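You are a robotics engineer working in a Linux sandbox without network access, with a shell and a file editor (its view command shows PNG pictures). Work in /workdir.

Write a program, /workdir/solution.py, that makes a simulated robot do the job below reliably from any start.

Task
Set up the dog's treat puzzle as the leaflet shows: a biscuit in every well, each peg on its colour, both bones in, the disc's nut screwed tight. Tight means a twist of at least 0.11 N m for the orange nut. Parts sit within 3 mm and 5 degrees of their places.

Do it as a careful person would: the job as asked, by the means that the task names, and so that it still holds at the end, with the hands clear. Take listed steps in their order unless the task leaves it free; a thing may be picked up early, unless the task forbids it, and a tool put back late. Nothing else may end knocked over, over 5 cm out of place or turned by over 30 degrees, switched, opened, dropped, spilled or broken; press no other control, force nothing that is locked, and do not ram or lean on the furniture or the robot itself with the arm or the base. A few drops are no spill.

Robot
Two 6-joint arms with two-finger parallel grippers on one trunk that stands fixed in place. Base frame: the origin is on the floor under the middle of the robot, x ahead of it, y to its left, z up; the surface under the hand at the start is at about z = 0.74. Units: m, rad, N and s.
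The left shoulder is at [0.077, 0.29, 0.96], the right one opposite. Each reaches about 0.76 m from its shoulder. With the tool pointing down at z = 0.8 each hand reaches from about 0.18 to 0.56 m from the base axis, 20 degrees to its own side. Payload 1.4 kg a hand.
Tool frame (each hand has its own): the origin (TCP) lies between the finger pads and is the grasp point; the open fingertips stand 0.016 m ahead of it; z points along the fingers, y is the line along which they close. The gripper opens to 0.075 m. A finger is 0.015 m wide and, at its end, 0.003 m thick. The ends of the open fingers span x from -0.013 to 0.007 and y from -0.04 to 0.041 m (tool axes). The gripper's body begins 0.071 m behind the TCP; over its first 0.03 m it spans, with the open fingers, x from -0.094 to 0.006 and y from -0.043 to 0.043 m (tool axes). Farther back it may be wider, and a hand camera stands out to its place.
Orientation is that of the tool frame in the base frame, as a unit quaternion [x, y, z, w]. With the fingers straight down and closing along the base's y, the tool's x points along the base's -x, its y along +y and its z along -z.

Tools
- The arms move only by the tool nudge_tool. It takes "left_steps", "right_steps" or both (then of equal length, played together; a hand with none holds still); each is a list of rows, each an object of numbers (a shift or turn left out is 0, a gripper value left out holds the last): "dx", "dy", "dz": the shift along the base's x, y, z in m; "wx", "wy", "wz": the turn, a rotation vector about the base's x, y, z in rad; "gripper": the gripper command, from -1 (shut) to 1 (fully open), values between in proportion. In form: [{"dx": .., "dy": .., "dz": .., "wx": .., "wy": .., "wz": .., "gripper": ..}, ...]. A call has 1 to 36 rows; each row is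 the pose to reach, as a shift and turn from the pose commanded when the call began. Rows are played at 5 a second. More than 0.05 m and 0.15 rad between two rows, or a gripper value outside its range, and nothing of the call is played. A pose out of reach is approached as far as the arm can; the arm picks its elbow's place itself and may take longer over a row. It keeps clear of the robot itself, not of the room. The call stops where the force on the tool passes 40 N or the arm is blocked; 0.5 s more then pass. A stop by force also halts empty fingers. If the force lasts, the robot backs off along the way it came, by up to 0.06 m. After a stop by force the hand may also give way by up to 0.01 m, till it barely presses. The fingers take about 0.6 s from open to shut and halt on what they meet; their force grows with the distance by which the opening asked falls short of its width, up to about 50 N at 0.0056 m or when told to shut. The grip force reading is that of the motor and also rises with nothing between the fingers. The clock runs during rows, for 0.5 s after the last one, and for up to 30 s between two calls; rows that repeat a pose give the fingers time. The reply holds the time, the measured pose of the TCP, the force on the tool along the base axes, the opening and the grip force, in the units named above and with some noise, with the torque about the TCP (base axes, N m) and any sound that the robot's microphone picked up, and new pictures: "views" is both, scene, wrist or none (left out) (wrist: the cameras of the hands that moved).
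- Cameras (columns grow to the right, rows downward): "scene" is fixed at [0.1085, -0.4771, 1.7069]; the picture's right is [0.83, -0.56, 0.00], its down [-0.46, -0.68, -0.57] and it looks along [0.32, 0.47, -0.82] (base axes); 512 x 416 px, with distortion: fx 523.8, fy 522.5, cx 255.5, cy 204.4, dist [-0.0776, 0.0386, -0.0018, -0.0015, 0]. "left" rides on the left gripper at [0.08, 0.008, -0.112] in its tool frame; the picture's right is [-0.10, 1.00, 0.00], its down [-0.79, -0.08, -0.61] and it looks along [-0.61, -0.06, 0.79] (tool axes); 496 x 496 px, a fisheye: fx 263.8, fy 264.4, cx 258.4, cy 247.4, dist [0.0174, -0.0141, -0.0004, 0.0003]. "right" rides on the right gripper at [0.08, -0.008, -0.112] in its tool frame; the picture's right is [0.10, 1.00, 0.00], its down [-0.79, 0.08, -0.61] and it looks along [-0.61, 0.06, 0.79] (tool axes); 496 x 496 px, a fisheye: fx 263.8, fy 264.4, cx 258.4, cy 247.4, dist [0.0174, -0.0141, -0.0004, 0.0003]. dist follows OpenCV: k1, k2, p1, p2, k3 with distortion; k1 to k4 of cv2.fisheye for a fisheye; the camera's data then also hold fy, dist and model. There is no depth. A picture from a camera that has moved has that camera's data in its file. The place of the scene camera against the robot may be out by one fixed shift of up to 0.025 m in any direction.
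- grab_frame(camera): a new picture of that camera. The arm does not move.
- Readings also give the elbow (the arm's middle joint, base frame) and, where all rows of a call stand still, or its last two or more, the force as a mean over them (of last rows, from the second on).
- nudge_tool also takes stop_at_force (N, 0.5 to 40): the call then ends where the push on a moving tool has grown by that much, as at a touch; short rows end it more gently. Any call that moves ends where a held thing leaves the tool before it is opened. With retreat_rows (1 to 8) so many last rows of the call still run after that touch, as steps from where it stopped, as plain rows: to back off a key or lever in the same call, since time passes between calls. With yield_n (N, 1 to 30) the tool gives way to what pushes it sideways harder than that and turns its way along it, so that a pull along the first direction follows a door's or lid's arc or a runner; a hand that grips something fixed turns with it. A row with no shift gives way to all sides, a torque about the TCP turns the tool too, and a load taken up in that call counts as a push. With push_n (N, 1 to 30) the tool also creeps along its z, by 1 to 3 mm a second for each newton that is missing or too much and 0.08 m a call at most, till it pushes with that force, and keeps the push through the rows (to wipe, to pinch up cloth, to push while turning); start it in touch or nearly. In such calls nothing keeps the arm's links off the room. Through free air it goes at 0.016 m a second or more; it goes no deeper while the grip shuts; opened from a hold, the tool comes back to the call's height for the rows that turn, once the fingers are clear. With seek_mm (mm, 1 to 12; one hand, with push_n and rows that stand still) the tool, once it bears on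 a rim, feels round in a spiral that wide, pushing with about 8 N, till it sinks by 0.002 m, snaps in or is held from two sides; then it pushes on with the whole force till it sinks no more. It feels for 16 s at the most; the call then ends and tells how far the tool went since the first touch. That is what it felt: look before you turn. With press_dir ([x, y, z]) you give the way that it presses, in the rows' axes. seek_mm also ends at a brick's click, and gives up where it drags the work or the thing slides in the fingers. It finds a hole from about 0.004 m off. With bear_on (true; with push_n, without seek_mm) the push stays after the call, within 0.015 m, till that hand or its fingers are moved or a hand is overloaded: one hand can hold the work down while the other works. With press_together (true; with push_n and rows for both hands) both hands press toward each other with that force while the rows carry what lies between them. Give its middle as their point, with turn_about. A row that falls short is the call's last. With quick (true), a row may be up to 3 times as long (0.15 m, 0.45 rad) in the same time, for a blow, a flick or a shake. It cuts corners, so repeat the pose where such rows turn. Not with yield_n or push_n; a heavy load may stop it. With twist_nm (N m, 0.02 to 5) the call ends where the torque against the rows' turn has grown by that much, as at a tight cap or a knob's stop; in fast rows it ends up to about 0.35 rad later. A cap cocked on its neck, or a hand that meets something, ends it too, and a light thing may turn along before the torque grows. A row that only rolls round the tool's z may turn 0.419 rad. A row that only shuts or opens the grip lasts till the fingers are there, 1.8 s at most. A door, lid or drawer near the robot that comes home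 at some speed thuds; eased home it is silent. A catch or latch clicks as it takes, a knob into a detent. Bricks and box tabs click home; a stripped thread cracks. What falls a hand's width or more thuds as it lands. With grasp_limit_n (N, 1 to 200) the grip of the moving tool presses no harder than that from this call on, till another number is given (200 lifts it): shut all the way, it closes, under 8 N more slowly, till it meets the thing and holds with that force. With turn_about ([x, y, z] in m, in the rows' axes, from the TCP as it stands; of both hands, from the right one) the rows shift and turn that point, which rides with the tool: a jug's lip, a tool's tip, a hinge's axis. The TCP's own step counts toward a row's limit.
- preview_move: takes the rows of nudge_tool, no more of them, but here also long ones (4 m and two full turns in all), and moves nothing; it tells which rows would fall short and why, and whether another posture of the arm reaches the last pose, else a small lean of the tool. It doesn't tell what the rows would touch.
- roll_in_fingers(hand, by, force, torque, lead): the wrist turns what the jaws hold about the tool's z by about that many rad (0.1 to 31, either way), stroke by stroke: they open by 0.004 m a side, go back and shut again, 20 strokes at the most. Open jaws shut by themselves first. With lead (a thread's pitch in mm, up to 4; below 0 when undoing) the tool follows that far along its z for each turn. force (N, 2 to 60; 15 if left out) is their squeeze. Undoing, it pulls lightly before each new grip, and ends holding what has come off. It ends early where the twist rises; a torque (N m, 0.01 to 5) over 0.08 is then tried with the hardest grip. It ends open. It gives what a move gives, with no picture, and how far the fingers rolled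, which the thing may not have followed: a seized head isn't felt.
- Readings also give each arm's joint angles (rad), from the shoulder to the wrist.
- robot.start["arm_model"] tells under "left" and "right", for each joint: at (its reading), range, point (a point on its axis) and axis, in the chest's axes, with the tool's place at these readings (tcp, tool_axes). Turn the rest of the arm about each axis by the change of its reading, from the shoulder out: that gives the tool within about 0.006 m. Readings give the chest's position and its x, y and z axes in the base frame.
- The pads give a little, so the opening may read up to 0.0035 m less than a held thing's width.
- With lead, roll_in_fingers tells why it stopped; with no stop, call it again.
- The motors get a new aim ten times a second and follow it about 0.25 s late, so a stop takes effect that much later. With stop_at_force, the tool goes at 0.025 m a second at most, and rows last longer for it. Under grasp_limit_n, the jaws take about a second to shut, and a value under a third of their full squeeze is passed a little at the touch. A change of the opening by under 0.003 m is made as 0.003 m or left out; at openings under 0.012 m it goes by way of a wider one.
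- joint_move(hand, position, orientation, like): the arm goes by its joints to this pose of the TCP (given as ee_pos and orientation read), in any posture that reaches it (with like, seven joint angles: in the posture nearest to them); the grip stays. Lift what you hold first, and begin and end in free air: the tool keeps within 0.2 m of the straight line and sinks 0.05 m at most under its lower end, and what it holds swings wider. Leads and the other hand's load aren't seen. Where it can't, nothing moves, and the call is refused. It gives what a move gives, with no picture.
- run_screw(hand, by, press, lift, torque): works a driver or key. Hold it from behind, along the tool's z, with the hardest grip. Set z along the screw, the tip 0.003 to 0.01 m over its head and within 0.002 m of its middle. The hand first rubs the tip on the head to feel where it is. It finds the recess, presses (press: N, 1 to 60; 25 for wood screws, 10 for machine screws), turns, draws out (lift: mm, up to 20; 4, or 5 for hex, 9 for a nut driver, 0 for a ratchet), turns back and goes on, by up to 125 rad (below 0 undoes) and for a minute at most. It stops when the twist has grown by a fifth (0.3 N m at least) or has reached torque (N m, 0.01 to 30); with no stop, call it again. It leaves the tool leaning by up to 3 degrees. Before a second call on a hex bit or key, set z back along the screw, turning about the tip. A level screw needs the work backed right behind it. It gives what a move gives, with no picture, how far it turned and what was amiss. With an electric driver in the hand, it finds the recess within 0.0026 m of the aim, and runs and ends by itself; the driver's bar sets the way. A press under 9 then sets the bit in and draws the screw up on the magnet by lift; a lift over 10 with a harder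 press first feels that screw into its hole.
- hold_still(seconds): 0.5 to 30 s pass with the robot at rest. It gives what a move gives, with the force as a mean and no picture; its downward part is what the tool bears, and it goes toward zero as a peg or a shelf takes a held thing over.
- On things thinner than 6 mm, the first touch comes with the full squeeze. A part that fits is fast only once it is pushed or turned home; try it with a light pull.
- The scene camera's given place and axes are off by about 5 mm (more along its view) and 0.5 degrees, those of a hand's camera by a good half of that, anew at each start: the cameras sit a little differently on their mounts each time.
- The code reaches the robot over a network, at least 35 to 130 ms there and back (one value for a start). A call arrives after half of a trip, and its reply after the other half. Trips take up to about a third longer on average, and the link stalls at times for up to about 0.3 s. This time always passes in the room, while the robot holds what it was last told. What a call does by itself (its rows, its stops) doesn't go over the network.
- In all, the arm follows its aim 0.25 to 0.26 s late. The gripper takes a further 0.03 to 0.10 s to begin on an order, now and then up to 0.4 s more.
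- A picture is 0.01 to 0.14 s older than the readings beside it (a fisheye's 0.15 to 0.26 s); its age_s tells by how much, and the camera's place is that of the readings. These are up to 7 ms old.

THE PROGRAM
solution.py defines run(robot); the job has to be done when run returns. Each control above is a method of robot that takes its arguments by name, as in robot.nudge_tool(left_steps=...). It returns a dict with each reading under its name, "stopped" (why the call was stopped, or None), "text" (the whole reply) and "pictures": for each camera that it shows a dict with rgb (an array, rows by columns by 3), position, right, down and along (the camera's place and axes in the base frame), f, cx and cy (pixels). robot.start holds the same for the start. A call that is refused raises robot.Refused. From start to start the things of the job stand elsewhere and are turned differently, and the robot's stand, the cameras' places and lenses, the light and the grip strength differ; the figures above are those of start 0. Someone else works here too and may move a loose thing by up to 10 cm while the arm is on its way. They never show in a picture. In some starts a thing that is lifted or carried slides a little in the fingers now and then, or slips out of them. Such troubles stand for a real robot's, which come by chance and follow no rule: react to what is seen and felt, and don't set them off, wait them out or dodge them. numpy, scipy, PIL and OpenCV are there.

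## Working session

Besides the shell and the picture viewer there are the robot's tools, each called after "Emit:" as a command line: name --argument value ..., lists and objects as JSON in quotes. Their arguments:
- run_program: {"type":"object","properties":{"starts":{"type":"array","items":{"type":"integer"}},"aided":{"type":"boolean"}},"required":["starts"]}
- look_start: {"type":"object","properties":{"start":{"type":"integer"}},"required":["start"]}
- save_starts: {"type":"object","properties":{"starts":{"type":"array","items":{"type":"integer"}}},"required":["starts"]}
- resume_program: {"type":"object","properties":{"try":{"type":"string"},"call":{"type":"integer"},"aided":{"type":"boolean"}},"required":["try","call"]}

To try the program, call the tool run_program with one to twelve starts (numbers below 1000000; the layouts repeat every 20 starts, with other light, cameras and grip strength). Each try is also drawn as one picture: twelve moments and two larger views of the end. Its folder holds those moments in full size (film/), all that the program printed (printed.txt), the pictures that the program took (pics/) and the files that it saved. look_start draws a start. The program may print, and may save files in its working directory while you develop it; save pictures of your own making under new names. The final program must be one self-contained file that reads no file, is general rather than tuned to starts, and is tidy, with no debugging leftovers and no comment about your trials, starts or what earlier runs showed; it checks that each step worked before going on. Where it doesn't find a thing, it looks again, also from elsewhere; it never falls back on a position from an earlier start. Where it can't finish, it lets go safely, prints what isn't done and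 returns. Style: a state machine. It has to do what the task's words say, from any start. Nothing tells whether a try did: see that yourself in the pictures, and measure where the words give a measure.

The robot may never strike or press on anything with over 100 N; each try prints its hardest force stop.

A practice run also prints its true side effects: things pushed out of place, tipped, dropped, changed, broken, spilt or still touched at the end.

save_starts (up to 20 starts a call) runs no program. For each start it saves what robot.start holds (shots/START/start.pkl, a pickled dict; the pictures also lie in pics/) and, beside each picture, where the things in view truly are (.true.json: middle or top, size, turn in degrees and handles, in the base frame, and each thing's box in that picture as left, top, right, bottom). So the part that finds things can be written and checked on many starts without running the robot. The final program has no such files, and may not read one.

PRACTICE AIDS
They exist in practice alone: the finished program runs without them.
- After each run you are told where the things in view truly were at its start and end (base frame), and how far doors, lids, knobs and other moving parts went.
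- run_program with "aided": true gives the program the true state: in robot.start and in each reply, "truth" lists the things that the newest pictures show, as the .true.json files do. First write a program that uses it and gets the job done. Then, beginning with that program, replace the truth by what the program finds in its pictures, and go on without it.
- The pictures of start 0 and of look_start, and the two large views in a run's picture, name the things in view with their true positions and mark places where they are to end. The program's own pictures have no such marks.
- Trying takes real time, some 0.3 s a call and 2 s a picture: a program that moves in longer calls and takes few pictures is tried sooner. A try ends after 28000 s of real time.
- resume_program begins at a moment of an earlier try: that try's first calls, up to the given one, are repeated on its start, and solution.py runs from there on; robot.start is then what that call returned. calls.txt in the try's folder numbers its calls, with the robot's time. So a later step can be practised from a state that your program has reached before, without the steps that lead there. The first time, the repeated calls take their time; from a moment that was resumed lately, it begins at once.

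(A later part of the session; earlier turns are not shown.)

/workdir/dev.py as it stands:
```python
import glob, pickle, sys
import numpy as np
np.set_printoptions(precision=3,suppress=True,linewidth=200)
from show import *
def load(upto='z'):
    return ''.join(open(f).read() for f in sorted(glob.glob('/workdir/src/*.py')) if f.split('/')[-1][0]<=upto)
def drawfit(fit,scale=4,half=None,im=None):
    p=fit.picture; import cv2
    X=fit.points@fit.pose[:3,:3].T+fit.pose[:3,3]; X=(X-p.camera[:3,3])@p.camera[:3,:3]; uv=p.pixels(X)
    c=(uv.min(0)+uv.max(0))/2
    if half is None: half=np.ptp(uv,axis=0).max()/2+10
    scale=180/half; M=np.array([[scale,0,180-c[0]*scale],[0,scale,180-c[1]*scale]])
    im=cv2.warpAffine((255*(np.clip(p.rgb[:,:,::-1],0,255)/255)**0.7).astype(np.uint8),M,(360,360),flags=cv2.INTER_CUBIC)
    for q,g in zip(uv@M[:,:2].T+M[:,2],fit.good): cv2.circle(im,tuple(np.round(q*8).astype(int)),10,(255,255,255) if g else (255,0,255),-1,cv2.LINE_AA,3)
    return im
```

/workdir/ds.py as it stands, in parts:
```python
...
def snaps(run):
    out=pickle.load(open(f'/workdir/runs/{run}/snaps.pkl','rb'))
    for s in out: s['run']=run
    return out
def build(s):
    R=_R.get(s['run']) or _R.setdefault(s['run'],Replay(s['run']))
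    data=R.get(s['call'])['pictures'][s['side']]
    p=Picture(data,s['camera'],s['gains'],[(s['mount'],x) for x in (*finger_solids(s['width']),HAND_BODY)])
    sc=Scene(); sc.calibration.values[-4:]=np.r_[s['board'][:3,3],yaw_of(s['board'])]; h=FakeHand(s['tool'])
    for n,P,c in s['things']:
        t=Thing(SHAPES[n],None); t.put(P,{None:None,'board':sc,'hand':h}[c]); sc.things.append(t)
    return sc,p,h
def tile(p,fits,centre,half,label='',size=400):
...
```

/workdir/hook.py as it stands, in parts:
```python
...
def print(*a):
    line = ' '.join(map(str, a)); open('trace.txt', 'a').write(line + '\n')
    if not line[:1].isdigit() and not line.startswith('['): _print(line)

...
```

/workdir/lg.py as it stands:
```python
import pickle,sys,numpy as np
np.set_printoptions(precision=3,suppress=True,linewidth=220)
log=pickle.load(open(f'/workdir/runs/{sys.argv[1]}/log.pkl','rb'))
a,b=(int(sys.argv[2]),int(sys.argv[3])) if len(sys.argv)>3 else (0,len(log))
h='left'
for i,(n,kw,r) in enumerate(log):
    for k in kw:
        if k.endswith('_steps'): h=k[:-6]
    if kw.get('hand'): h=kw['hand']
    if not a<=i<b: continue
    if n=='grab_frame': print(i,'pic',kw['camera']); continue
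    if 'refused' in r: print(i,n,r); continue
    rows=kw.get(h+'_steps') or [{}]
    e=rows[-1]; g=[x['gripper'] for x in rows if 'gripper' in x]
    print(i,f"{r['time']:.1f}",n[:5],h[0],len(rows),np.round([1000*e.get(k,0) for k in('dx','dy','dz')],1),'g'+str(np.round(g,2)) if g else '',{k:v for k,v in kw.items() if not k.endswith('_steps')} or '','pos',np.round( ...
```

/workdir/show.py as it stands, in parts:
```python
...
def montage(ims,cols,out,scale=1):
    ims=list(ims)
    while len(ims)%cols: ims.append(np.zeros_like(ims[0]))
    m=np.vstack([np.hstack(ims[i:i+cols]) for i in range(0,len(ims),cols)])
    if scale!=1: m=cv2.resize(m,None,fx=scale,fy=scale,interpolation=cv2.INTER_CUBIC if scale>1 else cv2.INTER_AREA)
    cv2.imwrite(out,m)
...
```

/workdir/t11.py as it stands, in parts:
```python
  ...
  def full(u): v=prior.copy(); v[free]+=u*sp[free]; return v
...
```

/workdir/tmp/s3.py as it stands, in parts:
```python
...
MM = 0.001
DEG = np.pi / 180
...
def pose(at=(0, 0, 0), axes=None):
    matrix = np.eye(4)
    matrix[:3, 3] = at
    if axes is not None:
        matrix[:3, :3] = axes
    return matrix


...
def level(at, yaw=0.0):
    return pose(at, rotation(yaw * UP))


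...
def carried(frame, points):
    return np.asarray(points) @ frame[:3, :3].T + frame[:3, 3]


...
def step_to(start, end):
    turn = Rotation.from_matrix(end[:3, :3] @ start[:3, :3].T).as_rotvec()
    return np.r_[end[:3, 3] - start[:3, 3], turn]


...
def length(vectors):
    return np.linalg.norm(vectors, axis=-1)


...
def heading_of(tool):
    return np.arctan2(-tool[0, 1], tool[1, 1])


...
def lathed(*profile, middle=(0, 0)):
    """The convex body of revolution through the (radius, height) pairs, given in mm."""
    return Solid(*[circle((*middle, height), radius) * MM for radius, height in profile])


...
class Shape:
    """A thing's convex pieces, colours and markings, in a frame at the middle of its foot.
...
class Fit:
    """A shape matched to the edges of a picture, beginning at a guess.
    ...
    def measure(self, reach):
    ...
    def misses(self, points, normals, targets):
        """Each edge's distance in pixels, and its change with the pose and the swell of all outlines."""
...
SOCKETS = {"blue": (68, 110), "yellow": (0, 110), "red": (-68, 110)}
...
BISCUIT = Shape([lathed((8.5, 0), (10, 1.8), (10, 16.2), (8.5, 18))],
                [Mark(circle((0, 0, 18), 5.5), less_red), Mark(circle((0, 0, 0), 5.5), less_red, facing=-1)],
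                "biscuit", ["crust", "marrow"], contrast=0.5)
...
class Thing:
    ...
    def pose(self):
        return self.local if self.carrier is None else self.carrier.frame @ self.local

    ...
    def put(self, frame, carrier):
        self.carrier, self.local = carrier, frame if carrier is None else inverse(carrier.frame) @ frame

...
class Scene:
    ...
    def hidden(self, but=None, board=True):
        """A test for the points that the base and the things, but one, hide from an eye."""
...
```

View /workdir/tmp/a.png

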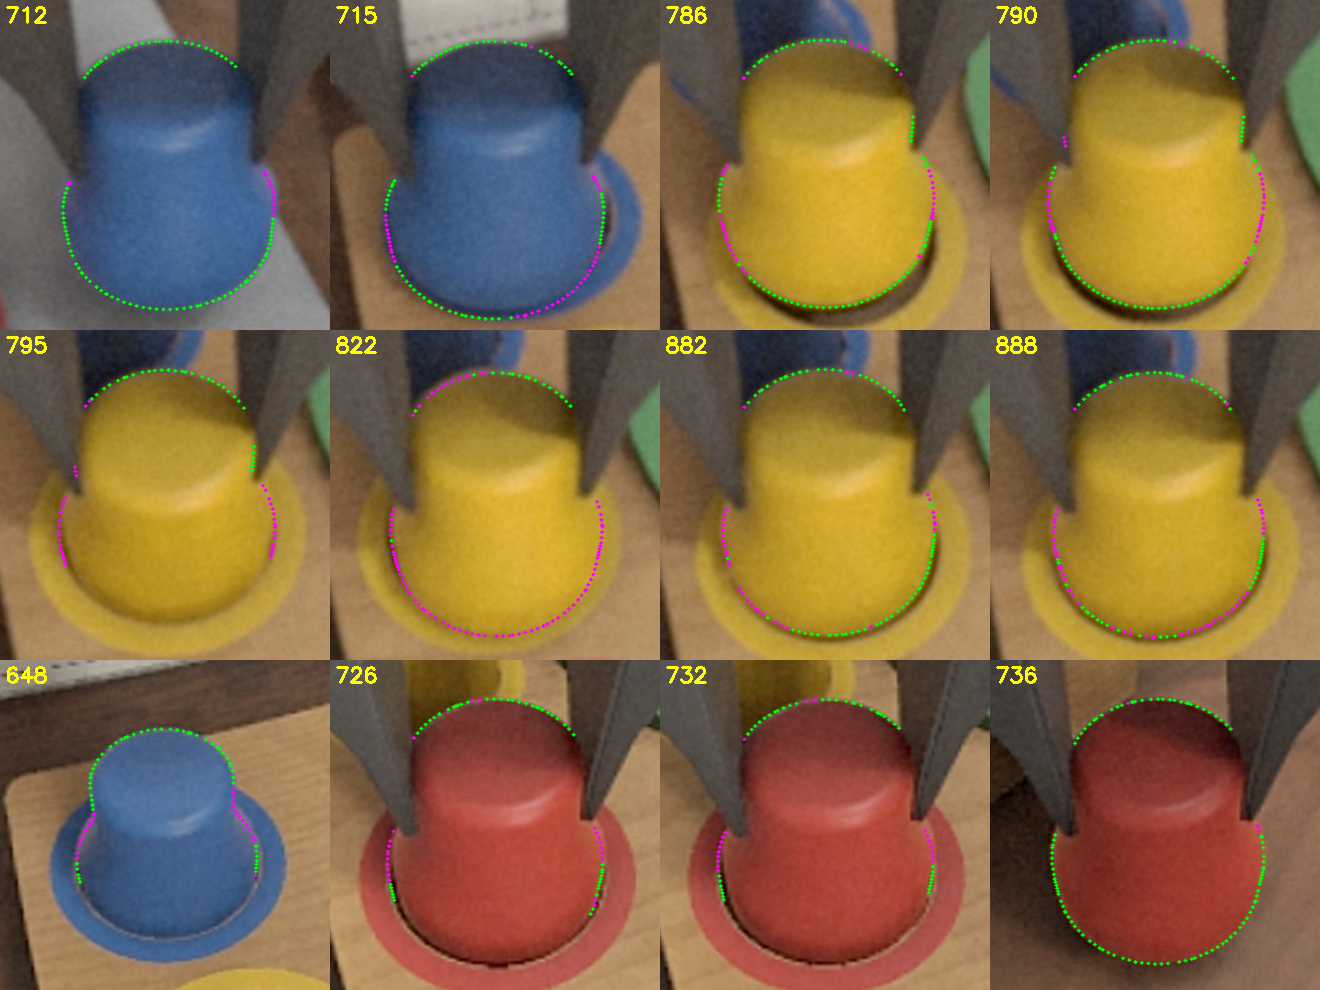

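```bash
cd /workdir && cat > u3.py <<'E'
from ds import *
for run in ('020_start3','020_start4','020_start5','020_start6'):
  print('==',run); line=''
  for s in snaps(run):
    for r in s['refits']:
        if r['by']=='close_in' and line: print(line); line=''
        if r['by']=='check_load' and r['name']!='biscuit':
            ax=level((0,0,0),heading_of(s['tool']))[:3,:3]; d=step_to(r['guess'],r['pose'])
            if not line: line=f"{r['name'][:6]:6} {s['call']}"
            line+=' | '+(' '.join(f'{v:.1f}' for v in ((ax.T@d[:3])[0]/MM,d[2]/MM,(ax.T@d[3:])[1]/DEG)) if r['seen'] else 'X')
  print(line)
E
python3 u3.py
```

```text
== 020_start3
disc   427 | -0.2 -0.0 0.1 | -0.0 -0.0 0.1 | -0.0 0.0 -0.1 | -0.6 0.1 1.5 | -0.2 -0.0 0.5 | -0.1 0.0 0.3 | -0.1 0.0 0.2 | -0.0 -0.0 0.1 | -0.1 0.2 -0.0
disc   477 | 0.0 -0.0 -0.1 | 0.2 -0.3 0.0 | -0.0 0.1 -0.2 | 0.0 -0.1 0.2
nut    555 | 0.1 0.5 0.2 | X | X
nut    580 | -0.0 0.2 0.9 | 0.3 -0.2 -0.4 | -0.0 -0.1 0.3 | -0.4 0.3 0.9
blue p 728 | -0.4 0.4 0.3 | -0.4 0.4 -0.6 | 0.6 -0.6 2.2
yellow 754 | -0.8 -19.5 -5.2
yellow 777 | -0.0 1.9 -3.0 | -0.4 1.2 -1.3 | -0.2 1.1 -1.6 | 0.6 -1.3 2.1 | 0.8 -0.8 0.3
red pe 826 | -0.3 1.3 -2.5 | -0.2 0.9 -1.9 | -0.2 0.6 -1.1 | 1.1 -1.1 0.6
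bone   861 | -0.5 1.5 0.1 | 3.4 -6.8 0.9 | -2.7 0.3 -1.1 | -0.2 0.2 0.1 | 0.1 -0.2 0.7
bone   917 | 0.7 1.1 0.4 | 0.3 -0.1 -0.1 | -0.3 0.2 0.1 | 0.8 -0.3 -0.5 | 0.5 -0.1 0.3
bone   956 | -1.7 1.0 0.2 | -0.2 0.2 -0.2 | 0.3 -0.6 0.9
== 020_start4
disc   403 | 0.2 -0.5 -0.3 | -0.0 0.1 -0.0 | 0.0 -0.1 0.0 | -0.4 0.1 1.0 | 0.0 -0.0 0.0 | -0.0 0.0 0.0 | 0.2 0.1 -0.3 | -0.6 -0.1 2.0
nut    519 | 0.3 0.1 -0.1 | X | X
nut    542 | -0.3 0.1 0.6 | 0.3 -0.1 -0.5 | -0.3 -0.1 0.3
blue p 704 | -0.4 0.5 -0.2 | -0.6 0.3 0.3 | 0.8 -0.6 1.7
yellow 730 | -0.1 2.3 -4.8 | -0.3 1.0 -0.4 | -0.4 0.9 -1.0 | 3.2 -2.2 -1.6
red pe 759 | 0.2 1.3 -3.1 | -8.3 7.1 0.7 | 7.5 -4.9 -2.6 | 0.6 -0.0 -2.6 | 2.5 -2.3 -0.5
bone   802 | -2.0 1.7 0.3 | -0.1 -0.1 0.2 | 0.2 -0.0 -0.1 | -0.4 0.1 1.0 | -0.2 -0.2 0.8
bone   838 | -1.6 0.6 0.3 | 0.5 -0.2 -0.4 | 0.3 -0.2 0.1
== 020_start5
disc   409 | 0.8 -0.0 -0.1
disc   429 | 0.5 0.4 -0.1 | 0.0 0.1 -0.3 | -0.1 0.0 -0.1 | 0.2 -0.0 0.7
nut    510 | 0.8 0.4 -0.0 | X | X
nut    534 | -0.2 -0.4 1.1 | 0.1 -0.2 0.4 | 0.1 0.0 -0.2 | -0.2 0.1 0.8 | 0.1 -0.0 -0.1 | -0.7 0.1 2.1
blue p 712 | -0.2 0.6 -0.3 | -3.7 3.2 -1.3 | 4.2 -1.9 -3.8
blue p 739 | 0.5 -0.4 0.4 | -4.4 2.6 0.7 | 3.9 -2.1 -1.0 | 0.4 0.1 -1.4 | 2.1 -1.8 3.3 | 1.1 -1.0 1.4
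yellow 783 | -0.7 2.5 -4.9 | -0.9 2.4 -1.5 | -0.2 0.6 -0.7 | X | 3.4 -0.9 -5.8
yellow 819 | 0.1 1.5 -6.1 | X | -0.1 1.5 -1.0
yellow 846 | -0.1 2.0 -5.9 | X | -0.2 1.3 -1.2
yellow 871 | 0.2 1.8 -5.9 | -0.5 1.4 -0.2 | 1.1 -1.6 1.6 | 0.5 -0.8 0.6 | X | -1.2 2.2 -2.6
yellow 916 | -0.2 1.8 -5.6 | -1.0 1.3 0.0 | 0.5 0.8 -2.0 | 0.5 -0.5 -0.1 | 0.3 -0.4 0.0 | 0.0 0.1 -0.2 | 0.3 0.1 -0.8 | 3.6 -2.9 -0.8
red pe 974 | -0.3 1.8 -3.4 | -0.5 1.9 -3.6 | -0.3 0.2 0.8 | 1.7 -1.5 -0.9
bone   1006 | -0.6 0.4 -0.2 | -0.2 0.1 0.1 | 0.5 -0.2 0.3
bone   1035 | -1.1 0.2 -0.1 | 0.4 -0.3 -0.0 | 0.4 -0.2 -0.1
== 020_start6
disc   395 | 0.8 0.1 -0.0 | 0.0 -0.0 -0.0 | 0.0 -0.0 0.0 | -0.0 0.1 -0.1 | -0.1 0.1 0.1
nut    453 | -0.5 0.8 -0.2 | -0.6 0.2 0.2
nut    479 | -0.7 0.9 0.6 | 0.8 -0.5 -0.8 | -0.0 -0.3 1.1
blue p 633 | 0.0 0.6 0.4 | -0.3 0.2 0.1 | 0.1 -0.2 1.8
yellow 660 | 0.1 1.7 -3.5
yellow 678 | -0.3 2.1 -4.1 | -0.3 0.9 -0.5 | -0.1 -0.1 0.3 | 0.5 -1.1 1.7 | 0.2 -0.2 -0.1
red pe 712 | 0.0 1.8 -4.0 | -0.2 0.6 -1.0 | -1.5 1.6 0.2 | -0.3 0.1 0.2 | 0.4 -0.3 -0.1 | -0.3 0.0 0.6 | -0.4 -0.4 1.7 | 3.0 -0.9 -4.0
red pe 756 | -0.9 1.7 -4.5 | -0.1 0.2 0.1 | 0.0 0.4 -0.9 | -1.0 0.5 0.8 | 1.4 -1.3 0.4 | 0.0 -0.9 2.0
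bone   802 | -1.4 1.0 0.2 | -0.1 0.1 -0.0 | -0.0 -0.0 0.0 | 0.2 -0.2 -0.0
bone   850 | 0.6 1.7 0.3 | 0.2 -0.0 0.0 | -0.3 0.0 0.0 | 0.9 -0.2 0.2
bone   882 | -0.9 0.8 -0.2 | 0.4 -0.2 -0.2 | -0.8 0.3 1.9 | -0.8 0.2 2.3 | -0.8 0.2 2.6 | -0.5 -0.1 2.1
```

```bash
cd /workdir && cat > u4.py <<'E'
from ds import *
ims=[]
for run,calls in (('020_start5',(702,705,712,773,777,783,813,819,964,974)),):
  for s in snaps(run):
    if s['call'] in calls:
        sc,p,h=build(s); r=[r for r in s['refits'] if 'peg' in r['name']]; r=min(r,key=lambda r:length(r['pose'][:3,3]-s['tool'][:3,3])); t=sc.things[r['index']]
        f=Fit(p,t.shape,level(r['pose'][:3,3]),[5*MM]*3+[1e-4]*3,(4,3,2),sc.hidden(t))
        print(s['call'],r['by'],r['seen'],s['board_fit'],round(f.share,2),f.pose[:3,3],f.swell, s['width'])
        ims.append(tile(p,[f],t.middle,55,s['call'],330))
montage(ims,4,'tmp/a.png')
E
python3 u4.py
```

```text
702 take_stock True (0.7984496124031008, 206) 0.88 [0.484 0.303 0.749] 0.03813041872116198 0.0559
705 close_in True (0.8626373626373627, 157) 0.84 [0.484 0.303 0.749] 0.1301996046917317 0.0559
712 check_load True (0.8175182481751825, 224) 0.89 [0.482 0.304 0.772] 0.05998175370413427 0.033
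773 take_stock True (0.8541666666666666, 82) 0.89 [0.457 0.433 0.75 ] 0.1527031873899007 0.0556
777 close_in True (0.828125, 53) 0.85 [0.458 0.433 0.75 ] 0.2037931992516609 0.0556
783 check_load True (0.8636363636363636, 76) 0.89 [0.453 0.432 0.774] 0.1224604502746108 0.0325
813 close_in True (0.5408163265306123, 53) 0.8 [ 0.367 -0.004  0.744] 0.25564845406195885 0.0564
819 check_load True (0.8313253012048193, 69) 0.83 [ 0.364 -0.002  0.763] 0.10526954708916757 0.0325
964 take_stock True (0.9393939393939394, 186) 0.95 [0.473 0.368 0.749] 0.1262081567117923 0.0556
974 check_load True (0.8087431693989071, 148) 0.94 [0.469 0.369 0.773] 0.06516526965246447 0.0328
```

View /workdir/tmp/a.png

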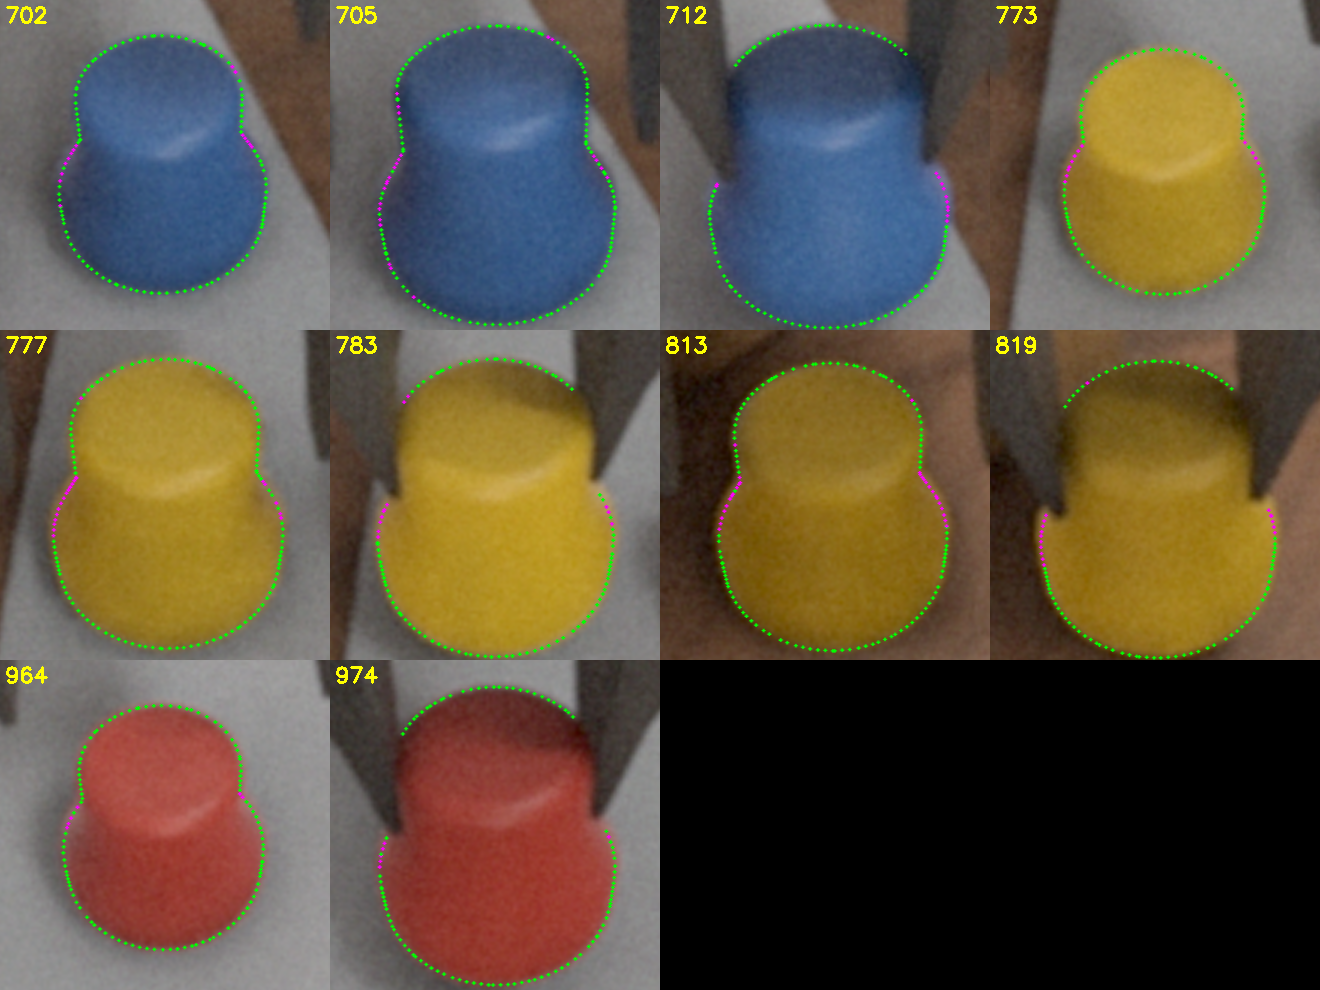

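```bash
cd /workdir && cat > u5.py <<'E'
from ds import *
from scipy.optimize import minimize
data=[]
for run in ('020_start3','020_start4','020_start5','020_start6'):
  for s in snaps(run):
    for r in s['refits']:
        if 'peg' in r['name'] and r['seen'] and r['carrier'] is None and length(r['pose'][:3,3]-s['camera'][:3,3])<0.2 and r['index']>=0:
            sc,p,h=build(s)
            t=[t for t in sc.things if t.shape.name==r['name']][0]; t.put(r['pose'],None)
            data.append((sc,p,t,r['name'].split()[0]))
print(len(data)); data=data[::max(1,len(data)//36)]
def shape(v,c):
    r0,r1,z1,r2,z2,r3,z3,r4,r5,c0=v
    foot=lathed((r0-c0,0),(r0,1.5),(r1,z1),(r2,z2),(r3,z3))
    return Shape([foot,lathed((r3,z3),(r4,40.5),(r5,42))],[],c+' peg',[c])
def cost(v,show=False):
    shp={c:shape(v,c) for c in SOCKETS}; tot=0; n=0; rows=[]
    for sc,p,t,c in data:
        f=Fit(p,shp[c],level(t.pose[:3,3]),[5*MM,5*MM,1.5*MM]+[0.2*DEG]*3,(3,2),sc.hidden(t))
        pts,nm,tg,st=f.measure(2); m=f.misses(pts,nm,tg)[0][st]; tot+=np.sum(np.log(1+(m/0.5)**2)); n+=len(m); rows.append(np.c_[pts[st,2]/MM,m])
        if show: rows[-1]=np.c_[rows[-1],np.full(len(m),f.share),np.full(len(m),f.swell),np.full(len(m),(f.pose[2,3]-sc.table)/MM)]
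    if show:
        a=np.vstack(rows)
        for z in range(-1,43,2):
            k=(a[:,0]>=z)&(a[:,0]<z+2)
            if k.any(): print(z,k.sum(),a[k,1].mean().round(2),end=' | ')
        print(a[:,2:].mean(0))
    return tot/n
v0=np.array([23.5,23.5,10,22.5,12.1,17,23.6,16.6,15.2,1.8]); print(cost(v0,True))
v=np.array([23.5,23.5,12,22.3,15,17,23.6,16.6,15.2,1.8]); best=cost(v,True); print(best)
steps=np.array([0.2,0.2,1.5,0.7,1.5,0.25,1.5,0.25,0.4,0.4])
for it in range(4):
    for i in range(len(v)):
        for sg in (1,-1):
            moved_=False
            while True:
                w=v.copy(); w[i]+=sg*steps[i]; c=cost(w)
                if c<best-1e-4: v,best,moved_=w,c,True
                else: break
            if moved_: break
    print(v,best,flush=True); steps*=0.7
cost(v,True)
E
export OMP_NUM_THREADS=1 OPENBLAS_NUM_THREADS=1; time python3 u5.py
```

```text
47
1 1977 0.1 | 3 124 -0.11 | 5 113 -0.18 | 7 127 -0.21 | 9 1071 -0.57 | 11 104 -0.23 | 13 98 -0.17 | 15 76 -0.17 | 17 45 -0.03 | 19 17 -0.14 | 21 5 -0.25 | 25 5 -0.37 | 27 35 -0.36 | 29 78 -0.41 | 31 108 -0.39 | 33 116 -0.39 | 35 116 -0.48 | 37 119 -0.49 | 39 1302 0.07 | 41 547 0.12 | [0.871 0.144 4.789]
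0.4850886563065898
1 1988 0.09 | 3 114 -0.11 | 5 122 -0.2 | 7 120 -0.22 | 9 117 -0.24 | 11 924 -0.13 | 13 115 0.05 | 15 314 0.32 | 17 15 0.55 | 19 8 -0.0 | 25 1 -0.46 | 27 10 -0.33 | 29 45 -0.29 | 31 83 -0.32 | 33 104 -0.39 | 35 115 -0.49 | 37 119 -0.51 | 39 1298 0.04 | 41 549 0.1 | [0.959 0.117 4.802]
0.31176111558221425
[23.1  23.5  12.   22.3  15.   17.25 22.1  16.6  15.2   1.8 ] 0.2706891997043359
[23.1   23.64  12.    22.3   15.    17.425 22.1   16.6   15.2    2.08 ] 0.25796464233915495
[23.296 23.64  12.    22.3   14.265 17.425 22.1   16.6   15.004  2.08 ] 0.2477251640462673
[23.296 23.64  12.    22.3   14.265 17.425 22.1   16.6   15.004  2.217] 0.24660630589468355
1 1926 0.01 | 3 126 -0.21 | 5 115 -0.17 | 7 123 -0.12 | 9 119 -0.04 | 11 1256 0.08 | 13 53 0.24 | 15 15 0.63 | 17 9 0.62 | 19 2 0.43 | 23 2 0.15 | 25 14 0.1 | 27 32 0.08 | 29 69 0.07 | 31 88 -0.02 | 33 114 -0.14 | 35 121 -0.28 | 37 113 -0.35 | 39 1428 0.07 | 41 401 -0.03 | [0.968 0.07  5.235]
real	0m53.293s
user	0m52.620s
sys	0m0.217s
```

```bash
cd /workdir && for s in 1 2 3 4 5 6; do echo == $s; grep -e 'sink disc' -e 'sits disc' runs/020_start$s/trace.txt; done; python3 lg.py 020_start3 436 456; cat > u6.py <<'E'
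from ds import *
ims=[]
S=snaps('020_start3')
for s in S:
    if s['call'] in (364,380,393,430,441,444,453,457,498):
        sc,p,h=build(s)
        ims.append(tile(p,[],carried(sc.frame,[0,0,0.03]),45,s['call'],330))
montage(ims,4,'tmp/a.png')
E
python3 u6.py
```

```text
== 1
424 sink disc [-0.5, 0.6, 5.1, 0.1, 1.8, -0.8] [0.18, 0.3, -0.3]
428 sink disc [-0.6, 0.4, -0.1, -0.2, 0.3, -40.2] [-2.27, 1.26, 0.1]
434 sits disc [0.6, -0.6, 0.4, 7.8, 3.6, 45.5] 0.86
== 2
387 sink disc [0.0, -1.1, -0.5, 7.4, 5.9, -1.8] [0.24, -0.59, -0.44]
391 sink disc [-0.4, -0.4, -0.3, 3.5, -1.4, 4.2] [-1.99, 0.64, -0.49]
397 sits disc [0.3, 0.4, 0.4, 7.1, 5.5, -16.1] 0.9
== 3
438 sink disc [-0.5, 0.3, -0.2, 3.0, 4.7, -1.6] [-0.34, 0.53, -0.71]
442 sink disc [-0.8, 0.5, -26.6, -0.6, 0.3, -9.5] [-4.81, 2.36, 8.47]
445 sink disc [-0.8, 0.5, -26.9, 7.5, 18.2, -4.0] [-5.34, 2.26, 9.48]
448 sink disc [-0.8, 0.5, -27.0, 8.0, 25.6, 1.7] [-5.38, 2.05, 9.59]
451 sink disc [-0.8, 0.5, -27.1, 9.3, 21.3, -0.2] [-5.33, 2.4, 9.26]
454 sink disc [-0.8, 0.6, -27.1, 15.8, 26.8, 2.8] [-5.01, 2.57, 9.13]
487 sink disc [0.6, -0.9, 4.0, -1.4, -0.4, -4.1] [0.31, -0.26, -0.66]
490 sink disc [-0.2, -0.6, -0.0, -1.8, 0.0, -5.0] [-0.22, 0.06, 1.28]
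496 sits disc [0.3, 0.6, 0.3, 7.1, 8.7, -1.1] 0.87
== 4
416 sink disc [-8.2, 4.9, -7.2, 15.6, 23.7, -2.2] [-1.01, 0.69, 1.36]
419 sink disc [-5.0, 3.4, -7.3, 16.9, 40.1, 6.8] [-1.89, 0.83, 1.59]
422 sink disc [-3.3, -0.0, -7.2, 20.4, 39.9, 6.1] [-1.68, 0.74, 1.58]
425 sink disc [0.8, -0.6, 3.7, 15.2, 34.3, 0.6] [-0.37, -0.48, -1.34]
429 sink disc [0.9, -0.1, 0.0, -0.1, -0.5, -12.7] [-0.65, 0.27, -0.88]
435 sits disc [0.0, -0.3, 0.6, 10.0, 5.8, -2.6] 0.8
== 5
441 sink disc [0.3, -0.5, 5.5, -1.2, 5.4, -0.4] [1.12, -0.44, -0.79]
444 sink disc [-0.8, 0.3, -0.6, -7.0, 4.4, 6.6] [1.39, -0.45, 0.55]
450 sits disc [0.8, -0.3, 0.4, 8.2, 5.4, -6.5] 0.92
== 6
407 sink disc [0.4, -0.1, 2.8, -0.8, 3.4, -1.4] [0.19, -0.12, -0.23]
410 sink disc [-0.4, 0.5, -0.1, -0.7, 0.6, 0.1] [-0.88, 0.64, 1.25]
416 sits disc [0.5, -0.6, 0.6, 5.1, -0.5, -8.6] 0.88
436 690.4 hold_ l 1 [0 0 0]  {'seconds': 0.5} pos [525.9  84.1 835. ] F [-0.34, 0.53, -0.71] Tz 0.01 w 0.0306 31.0  
437 pic left
438 693.2 nudge l 10 [ -0.    0.  -34.1]   pos [526.4  83.4 826.5] F [-1.2, -0.2, 12.4] Tz -0.01 w 0.0306 31.2  
439 697.8 nudge l 20 [-0.1 -0.1 -0.1]   pos [526.3  83.4 826.4] F [-2.9, 1.2, 8.1] Tz -0.02 w 0.0306 31.3  
440 698.9 hold_ l 1 [0 0 0]  {'seconds': 0.5} pos [526.4  83.8 826.3] F [-4.81, 2.36, 8.47] Tz -0.02 w 0.0306 30.3  
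441 pic left
442 703.7 nudge l 20 [-0.2  0.5 -1.2]   pos [526.1  84.2 826.1] F [-5.8, 2.3, 9.6] Tz 0.01 w 0.0302 30.2  
443 704.8 hold_ l 1 [0 0 0]  {'seconds': 0.5} pos [526.1  84.2 826.1] F [-5.34, 2.26, 9.48] Tz 0.01 w 0.0302 30.5  
444 pic left
445 709.6 nudge l 20 [-0.6  0.6 -0.3]   pos [526.1  84.5 826. ] F [-5.0, 2.6, 9.0] Tz 0.02 w 0.0302 30.7  
446 710.7 hold_ l 1 [0 0 0]  {'seconds': 0.5} pos [526.1  84.5 826. ] F [-5.38, 2.05, 9.59] Tz -0.01 w 0.0302 30.7  
447 pic left
448 715.5 nudge l 20 [-0.4  0.7 -0.1]   pos [526.3  84.7 826. ] F [-5.4, 1.9, 8.5] Tz -0.02 w 0.0302 30.7  
449 716.6 hold_ l 1 [0 0 0]  {'seconds': 0.5} pos [526.3  84.7 826. ] F [-5.33, 2.4, 9.26] Tz 0.01 w 0.0302 30.7  
450 pic left
451 721.4 nudge l 20 [-0.5  0.5 -0.1]   pos [526.   84.5 825.9] F [-5.5, 2.5, 9.0] Tz 0.0 w 0.0302 30.0  
452 722.5 hold_ l 1 [0 0 0]  {'seconds': 0.5} pos [526.   84.5 825.9] F [-5.01, 2.57, 9.13] Tz -0.01 w 0.0302 30.0  
453 pic left
454 725.2 nudge l 10 [-0.2  0.4 58.5]   pos [521.4  86.9 847. ] F [2.4, -1.2, -1.1] Tz 0.03 w 0.0302 29.8  
455 729.0 nudge l 16 [-200.7   67.5  -77.4]   pos [323.  153.2 780.2] F [-0.5, -0.6, 0.0] Tz -0.01 w 0.0302 30.5  
```

View /workdir/tmp/a.png

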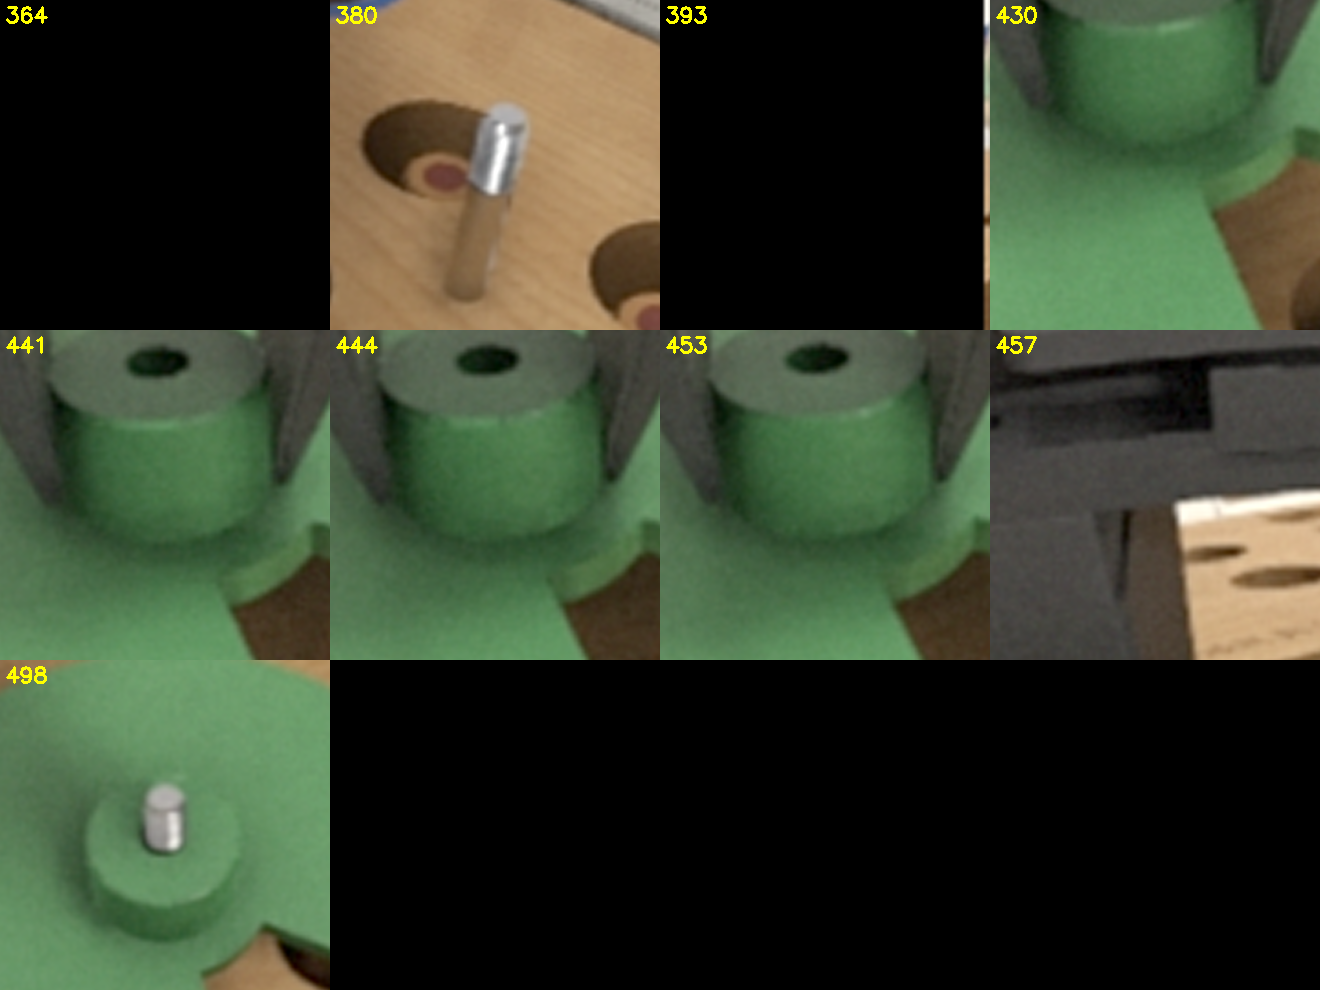

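```bash
cd /workdir && grep -A22 'plan disc' runs/020_start4/trace.txt | cut -c1-120; python3 lg.py 020_start4 404 428; for s in 1 2 3 5 6; do grep -B4 -m1 'sink disc' runs/020_start$s/trace.txt | grep -e settle -e sink; done
```

```text
387 plan disc [613.2, 399.0, 752.7] left [10.0, 24.0, -35.0]
393 settle  [0.8, -0.3, 4.0, 2.4, -7.2, -1.0] 2
396 take disc [-0.8, -0.7, -6.8, -1.1, 12.0, -1.0] 0.91
398 settle  [-0.1, -0.1, -0.9, -0.7, 8.4, -0.1] 2
400 take disc [-0.1, 0.0, -1.2, -0.8, 8.7, -0.2] 0.9
400 settle  [-0.1, 0.0, -1.2, -0.8, 8.7, -0.2] 0
401 width disc [30.4]
404 load disc [5.1, -0.0, 26.7] 0.94 (0.93, 369)
407 load disc [5.1, -0.0, 26.6] 0.81 (0.89, 352)
407 bring disc [2.3, -2.5, 4.4, -6.9, -12.3, 0.3]
410 settle  [0.3, -0.3, 2.1, -3.1, -5.0, 0.7] 3
412 load disc [5.1, -0.0, 26.7] 0.35 (0.91, 360)
412 bring disc [0.2, -0.2, 2.0, -3.9, -4.7, 0.8]
412 settle  [0.2, -0.2, 2.0, -3.9, -4.7, 0.8] 0
416 load disc [5.4, -0.1, 26.5] 1.62 (0.87, 348)
416 sink disc [-8.2, 4.9, -7.2, 15.6, 23.7, -2.2] [-1.01, 0.69, 1.36]
419 load disc [5.4, -0.1, 26.5] 2.5 (0.88, 353)
419 sink disc [-5.0, 3.4, -7.3, 16.9, 40.1, 6.8] [-1.89, 0.83, 1.59]
422 load disc [5.4, -0.1, 26.5] 2.57 (0.88, 350)
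422 sink disc [-3.3, -0.0, -7.2, 20.4, 39.9, 6.1] [-1.68, 0.74, 1.58]
425 load disc [5.2, -0.1, 26.5] 2.15 (0.87, 349)
425 sink disc [0.8, -0.6, 3.7, 15.2, 34.3, 0.6] [-0.37, -0.48, -1.34]
429 load disc [5.8, -0.2, 26.3] 0.03 (0.88, 336)
404 654.4 nudge l 18 [ -79.3 -308.6   47.7]   pos [523.6  89.6 846.2] F [-0.3, -0.2, -0.6] Tz 0.01 w 0.0303 32.2  
405 655.5 hold_ l 1 [0 0 0]  {'seconds': 0.5} pos [523.6  89.4 846.2] F [-1.77, 1.05, -1.2] Tz -0.04 w 0.0303 31.4  
406 pic left
407 656.9 nudge l 3 [0.5 0.  0.2]   pos [523.5  88.2 846.1] F [-1.1, 0.2, -0.7] Tz -0.03 w 0.0303 32.1  
408 658.0 nudge l 3 [ 1.5 -0.8  2.6]   pos [524.1  88.  846.5] F [-0.5, 0.6, -1.5] Tz -0.02 w 0.0303 31.5  
409 659.2 nudge l 3 [ 1.2 -0.6  2.4]   pos [525.6  87.2 848.4] F [-0.8, 0.9, -1.8] Tz -0.01 w 0.0303 32.1  
410 660.3 hold_ l 1 [0 0 0]  {'seconds': 0.5} pos [525.6  87.2 848.5] F [-1.07, 0.67, -0.77] Tz -0.05 w 0.0303 32.5  
411 pic left
412 662.5 nudge l 7 [ -0.2  -0.  -18.9]   pos [530.5  84.2 842.7] F [1.4, -1.3, 3.8] Tz -0.01 w 0.0303 31.5  
413 667.1 nudge l 20 [-0.  -0.1 -0.3]   pos [533.1  83.1 842.7] F [-0.6, 1.8, 1.2] Tz -0.02 w 0.0302 31.6  
414 668.2 hold_ l 1 [0 0 0]  {'seconds': 0.5} pos [533.1  83.1 842.7] F [-1.01, 0.69, 1.36] Tz -0.02 w 0.0302 31.5  
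415 pic left
416 673.1 nudge l 20 [-3.3  3.8 -0.4]   pos [530.3  85.8 842.5] F [-1.1, 0.6, 1.5] Tz -0.02 w 0.0302 31.6  
417 674.1 hold_ l 1 [0 0 0]  {'seconds': 0.5} pos [530.3  85.8 842.5] F [-1.89, 0.83, 1.59] Tz -0.01 w 0.0302 31.4  
418 pic left
419 679.0 nudge l 20 [-2.3  3.5 -0.1]   pos [528.6  89.6 842. ] F [-0.6, -0.2, 2.4] Tz 0.02 w 0.0302 31.0  
420 680.0 hold_ l 1 [0 0 0]  {'seconds': 0.5} pos [528.4  89.2 842.2] F [-1.68, 0.74, 1.58] Tz -0.03 w 0.0302 31.4  
421 pic left
422 684.9 nudge l 20 [-2.6 -0.1 -0.1]   pos [524.8  89.9 831.8] F [0.4, 0.3, -1.3] Tz -0.01 w 0.0302 31.4  
423 686.0 hold_ l 1 [0 0 0]  {'seconds': 0.5} pos [524.8  89.9 831.8] F [-0.37, -0.48, -1.34] Tz 0.02 w 0.0302 31.3  
424 pic left
425 688.6 nudge l 9 [  0.4   0.1 -33.5]   pos [525.2  89.  805. ] F [0.8, -0.8, -0.3] Tz -0.03 w 0.0302 31.4  
426 693.2 nudge l 20 [-0.2 -0.4 -0. ]   pos [524.9  88.7 801.9] F [-0.7, 0.0, -1.3] Tz 0.0 w 0.0301 31.0  
427 694.3 hold_ l 1 [0 0 0]  {'seconds': 0.5} pos [524.9  88.7 801.9] F [-0.65, 0.27, -0.88] Tz 0.0 w 0.0301 31.3  
421 settle  [-0.3, 0.5, 2.2, -2.1, -5.3, -3.1] 0
424 sink disc [-0.5, 0.6, 5.1, 0.1, 1.8, -0.8] [0.18, 0.3, -0.3]
384 settle  [0.8, -0.2, 1.9, -3.8, -1.3, 1.1] 4
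387 sink disc [0.0, -1.1, -0.5, 7.4, 5.9, -1.8] [0.24, -0.59, -0.44]
435 settle  [0.4, -0.4, 2.8, -3.2, -5.2, -1.6] 4
438 sink disc [-0.5, 0.3, -0.2, 3.0, 4.7, -1.6] [-0.34, 0.53, -0.71]
438 settle  [-0.4, -0.0, 1.9, -0.2, 2.1, -1.5] 5
441 sink disc [0.3, -0.5, 5.5, -1.2, 5.4, -0.4] [1.12, -0.44, -0.79]
404 settle  [-0.2, -0.6, 1.8, -3.2, -1.4, -1.8] 0
407 sink disc [0.4, -0.1, 2.8, -0.8, 3.4, -1.4] [0.19, -0.12, -0.23]
```

```bash
cd /workdir && grep -h -e 'nut on ' -e pull runs/020_start*/trace.txt | grep -v Setback | cut -c1-110; cat > u7.py <<'E'
from ds import *
ims=[]
for run,a,b in (('020_start3',125,134),('020_start5',150,159)):
  for s in snaps(run):
    if a<=s['call']<=b:
        sc,p,h=build(s); print(s['call'],s['board_fit'],[(r['name'][:4],(r['guess'][:3,3]*1000).round().tolist(),r['seen']) for r in s['refits'] if r['name']=='biscuit'])
        fs=[Fit(p,BISCUIT,r['pose'],[1e-6]*6,(2,)) for r in s['refits'] if r['name']=='biscuit']
        ims.append(tile(p,fs,carried(s['tool'],[0,0,0.03]),110,s['call'],440))
montage(ims,2,'tmp/a.png')
E
python3 u7.py; for s in 1 2 3 4 5 6; do grep ' plan ' runs/020_start$s/trace.txt | sed -E 's/^[0-9]+ plan ([a-z ]+) \[([-0-9]+)\.[0-9], ([-0-9]+)\.[0-9], [0-9.]+\] (l|r)[a-z]+ \[[-0-9.]+, ([0-9]+).*/\1 \2,\3\4\5/; s/biscuit //' | tr '\n' '|'; echo; done
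```

```text
510 nut on nut [-0.2, -0.0, -0.4, -14.1, 22.0, 1.0] [0.99, -0.68, 1.89]
512 pull nut [0.1, -0.0, 1.5, 3.2, 8.2, 2.0] [1.7, -0.2, -4.5]
484 nut on nut [-0.3, -0.1, -0.4, -11.4, 20.0, -1.0] [1.46, -1.02, 4.36]
486 pull nut [0.1, 0.1, 1.0, 1.9, 1.3, 0.1] [-1.6, -0.1, -3.6]
591 nut on nut [-0.3, -0.1, -0.2, -10.9, 18.0, 1.6] [1.35, -1.36, 4.32]
593 pull nut [0.2, 0.1, 1.2, 3.4, 3.5, -1.7] [-2.3, 0.1, -3.3]
552 nut on nut [0.0, -0.3, -0.2, -8.5, 3.1, 1.1] [1.13, -0.81, 3.99]
554 pull nut [-0.1, 0.0, 1.2, 2.2, 5.6, 0.1] [-0.3, -0.2, -3.0]
555 nut on nut [1.5, 1.1, 6.6, -7.7, 4.2, -0.1] [1.8, -1.27, 4.84]
557 pull nut [-0.1, -1.4, 10.2, -2.4, 0.5, -0.7] [-0.9, 1.0, -0.7]
565 nut on nut [-0.9, -0.3, 0.1, -13.1, 29.0, -1.1] [1.57, -1.01, 3.62]
567 pull nut [-0.4, 0.9, 1.2, 1.0, 0.7, -3.7] [-3.3, 1.7, -6.1]
488 nut on nut [0.2, 0.3, -0.8, -1.7, 13.7, -2.7] [1.85, -1.3, 3.1]
490 pull nut [-0.1, 0.0, 0.7, 3.6, 7.2, -2.8] [-4.1, 0.9, -4.6]
128 (0.0, 0) [('bisc', [559.0, -237.0, 749.0], True), ('bisc', [454.0, -256.0, 748.0], False), ('bisc', [441.0, -200.0, 747.0], False), ('bisc', [519.0, -301.0, 750.0], True)]
133 (1.0, 18) [('bisc', [559.0, -245.0, 752.0], True), ('bisc', [466.0, -310.0, 750.0], True), ('bisc', [506.0, -246.0, 750.0], True), ('bisc', [517.0, -312.0, 752.0], True), ('bisc', [572.0, -292.0, 749.0], True), ('bisc', [431.0, -201.0, 756.0], True)]
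153 (0.788135593220339, 93) [('bisc', [570.0, -239.0, 748.0], True), ('bisc', [459.0, -259.0, 747.0], False), ('bisc', [471.0, -304.0, 751.0], True), ('bisc', [511.0, -245.0, 750.0], True)]
158 (0.8225806451612904, 153) [('bisc', [564.0, -231.0, 749.0], True), ('bisc', [470.0, -305.0, 751.0], True), ('bisc', [510.0, -241.0, 750.0], True), ('bisc', [578.0, -287.0, 748.0], True), ('bisc', [456.0, -250.0, 751.0], True)]
550,-196r28|496,-210r10|445,-222r10|363,-2l18|461,-276r10|364,-1l10|514,-264r10|365,2l10|566,-253r10|365,1l16|581,-308r34|528,-319r32|476,-330r22|disc 612,399l20|nut 680,-293r32|nut 367,3l16|blue peg 479,302l20|yellow peg 452,433l10|red peg 467,366l10|bone 637,-163r30|bone 661,-237r30|
548,-174r28|494,-188r10|443,-199l36|458,-255r10|367,0l10|566,-232r36|510,-244r10|366,-2l16|578,-288r34|525,-298r32|472,-308r22|disc 612,399l20|nut 677,-275r32|nut 368,6l16|blue peg 480,302l20|yellow peg 451,433l10|red peg 466,367l10|bone 646,-147r30|bone 661,-220r30|
547,-178r30|492,-191r10|440,-200l36|432,-202l36|448,-263r10|365,-0l10|503,-245r10|366,-0l10|556,-236r10|365,0l18|568,-291r34|515,-300r32|463,-309r24|disc 614,396l22|disc 334,148l16|nut 671,-280r34|nut 365,2l18|blue peg 485,303l22|yellow peg 455,433l10|yellow peg 454,432l10|red peg 470,366l10|bone 638,-150r32|bone 590,-25r34|bone 652,-227r30|
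546,-175r30|492,-187r10|440,-196l36|454,-258r10|365,-0l10|506,-243r10|364,-0l10|559,-235r10|368,0l18|571,-290r34|517,-297r32|465,-305r24|disc 613,399l24|nut 670,-282r34|nut 363,0l20|blue peg 480,302l22|yellow peg 451,433l10|red peg 466,367l10|bone 648,-152r32|bone 655,-227r30|
552,-174r32|497,-186r12|446,-195l36|459,-259r10|457,-250r10|362,3l10|508,-241r10|366,-1l10|562,-232r12|366,0l12|575,-286r36|523,-296r34|470,-304r26|disc 613,398l18|disc 595,391l14|nut 674,-274r36|nut 364,-4l12|blue peg 480,302l16|blue peg 366,-0l18|yellow peg 455,434l10|yellow peg 366,-2l10|yellow peg 365,1l10|yellow peg 369,-3l10|yellow peg 363,-2l10|red peg 471,367l10|bone 648,-146r34|bone 661,-219r34|
555,-175r32|498,-187r12|448,-196l36|460,-255r10|365,1l10|512,-242r10|365,1l10|566,-234r12|365,1l16|577,-289r36|524,-297r34|471,-305r26|disc 613,399l22|nut 678,-279r36|nut 367,0l18|blue peg 479,303l22|yellow peg 452,434l10|yellow peg 451,421l10|red peg 472,351l10|red peg 367,-4l10|bone 654,-150r34|bone 591,-24r34|bone 663,-226r34|
```

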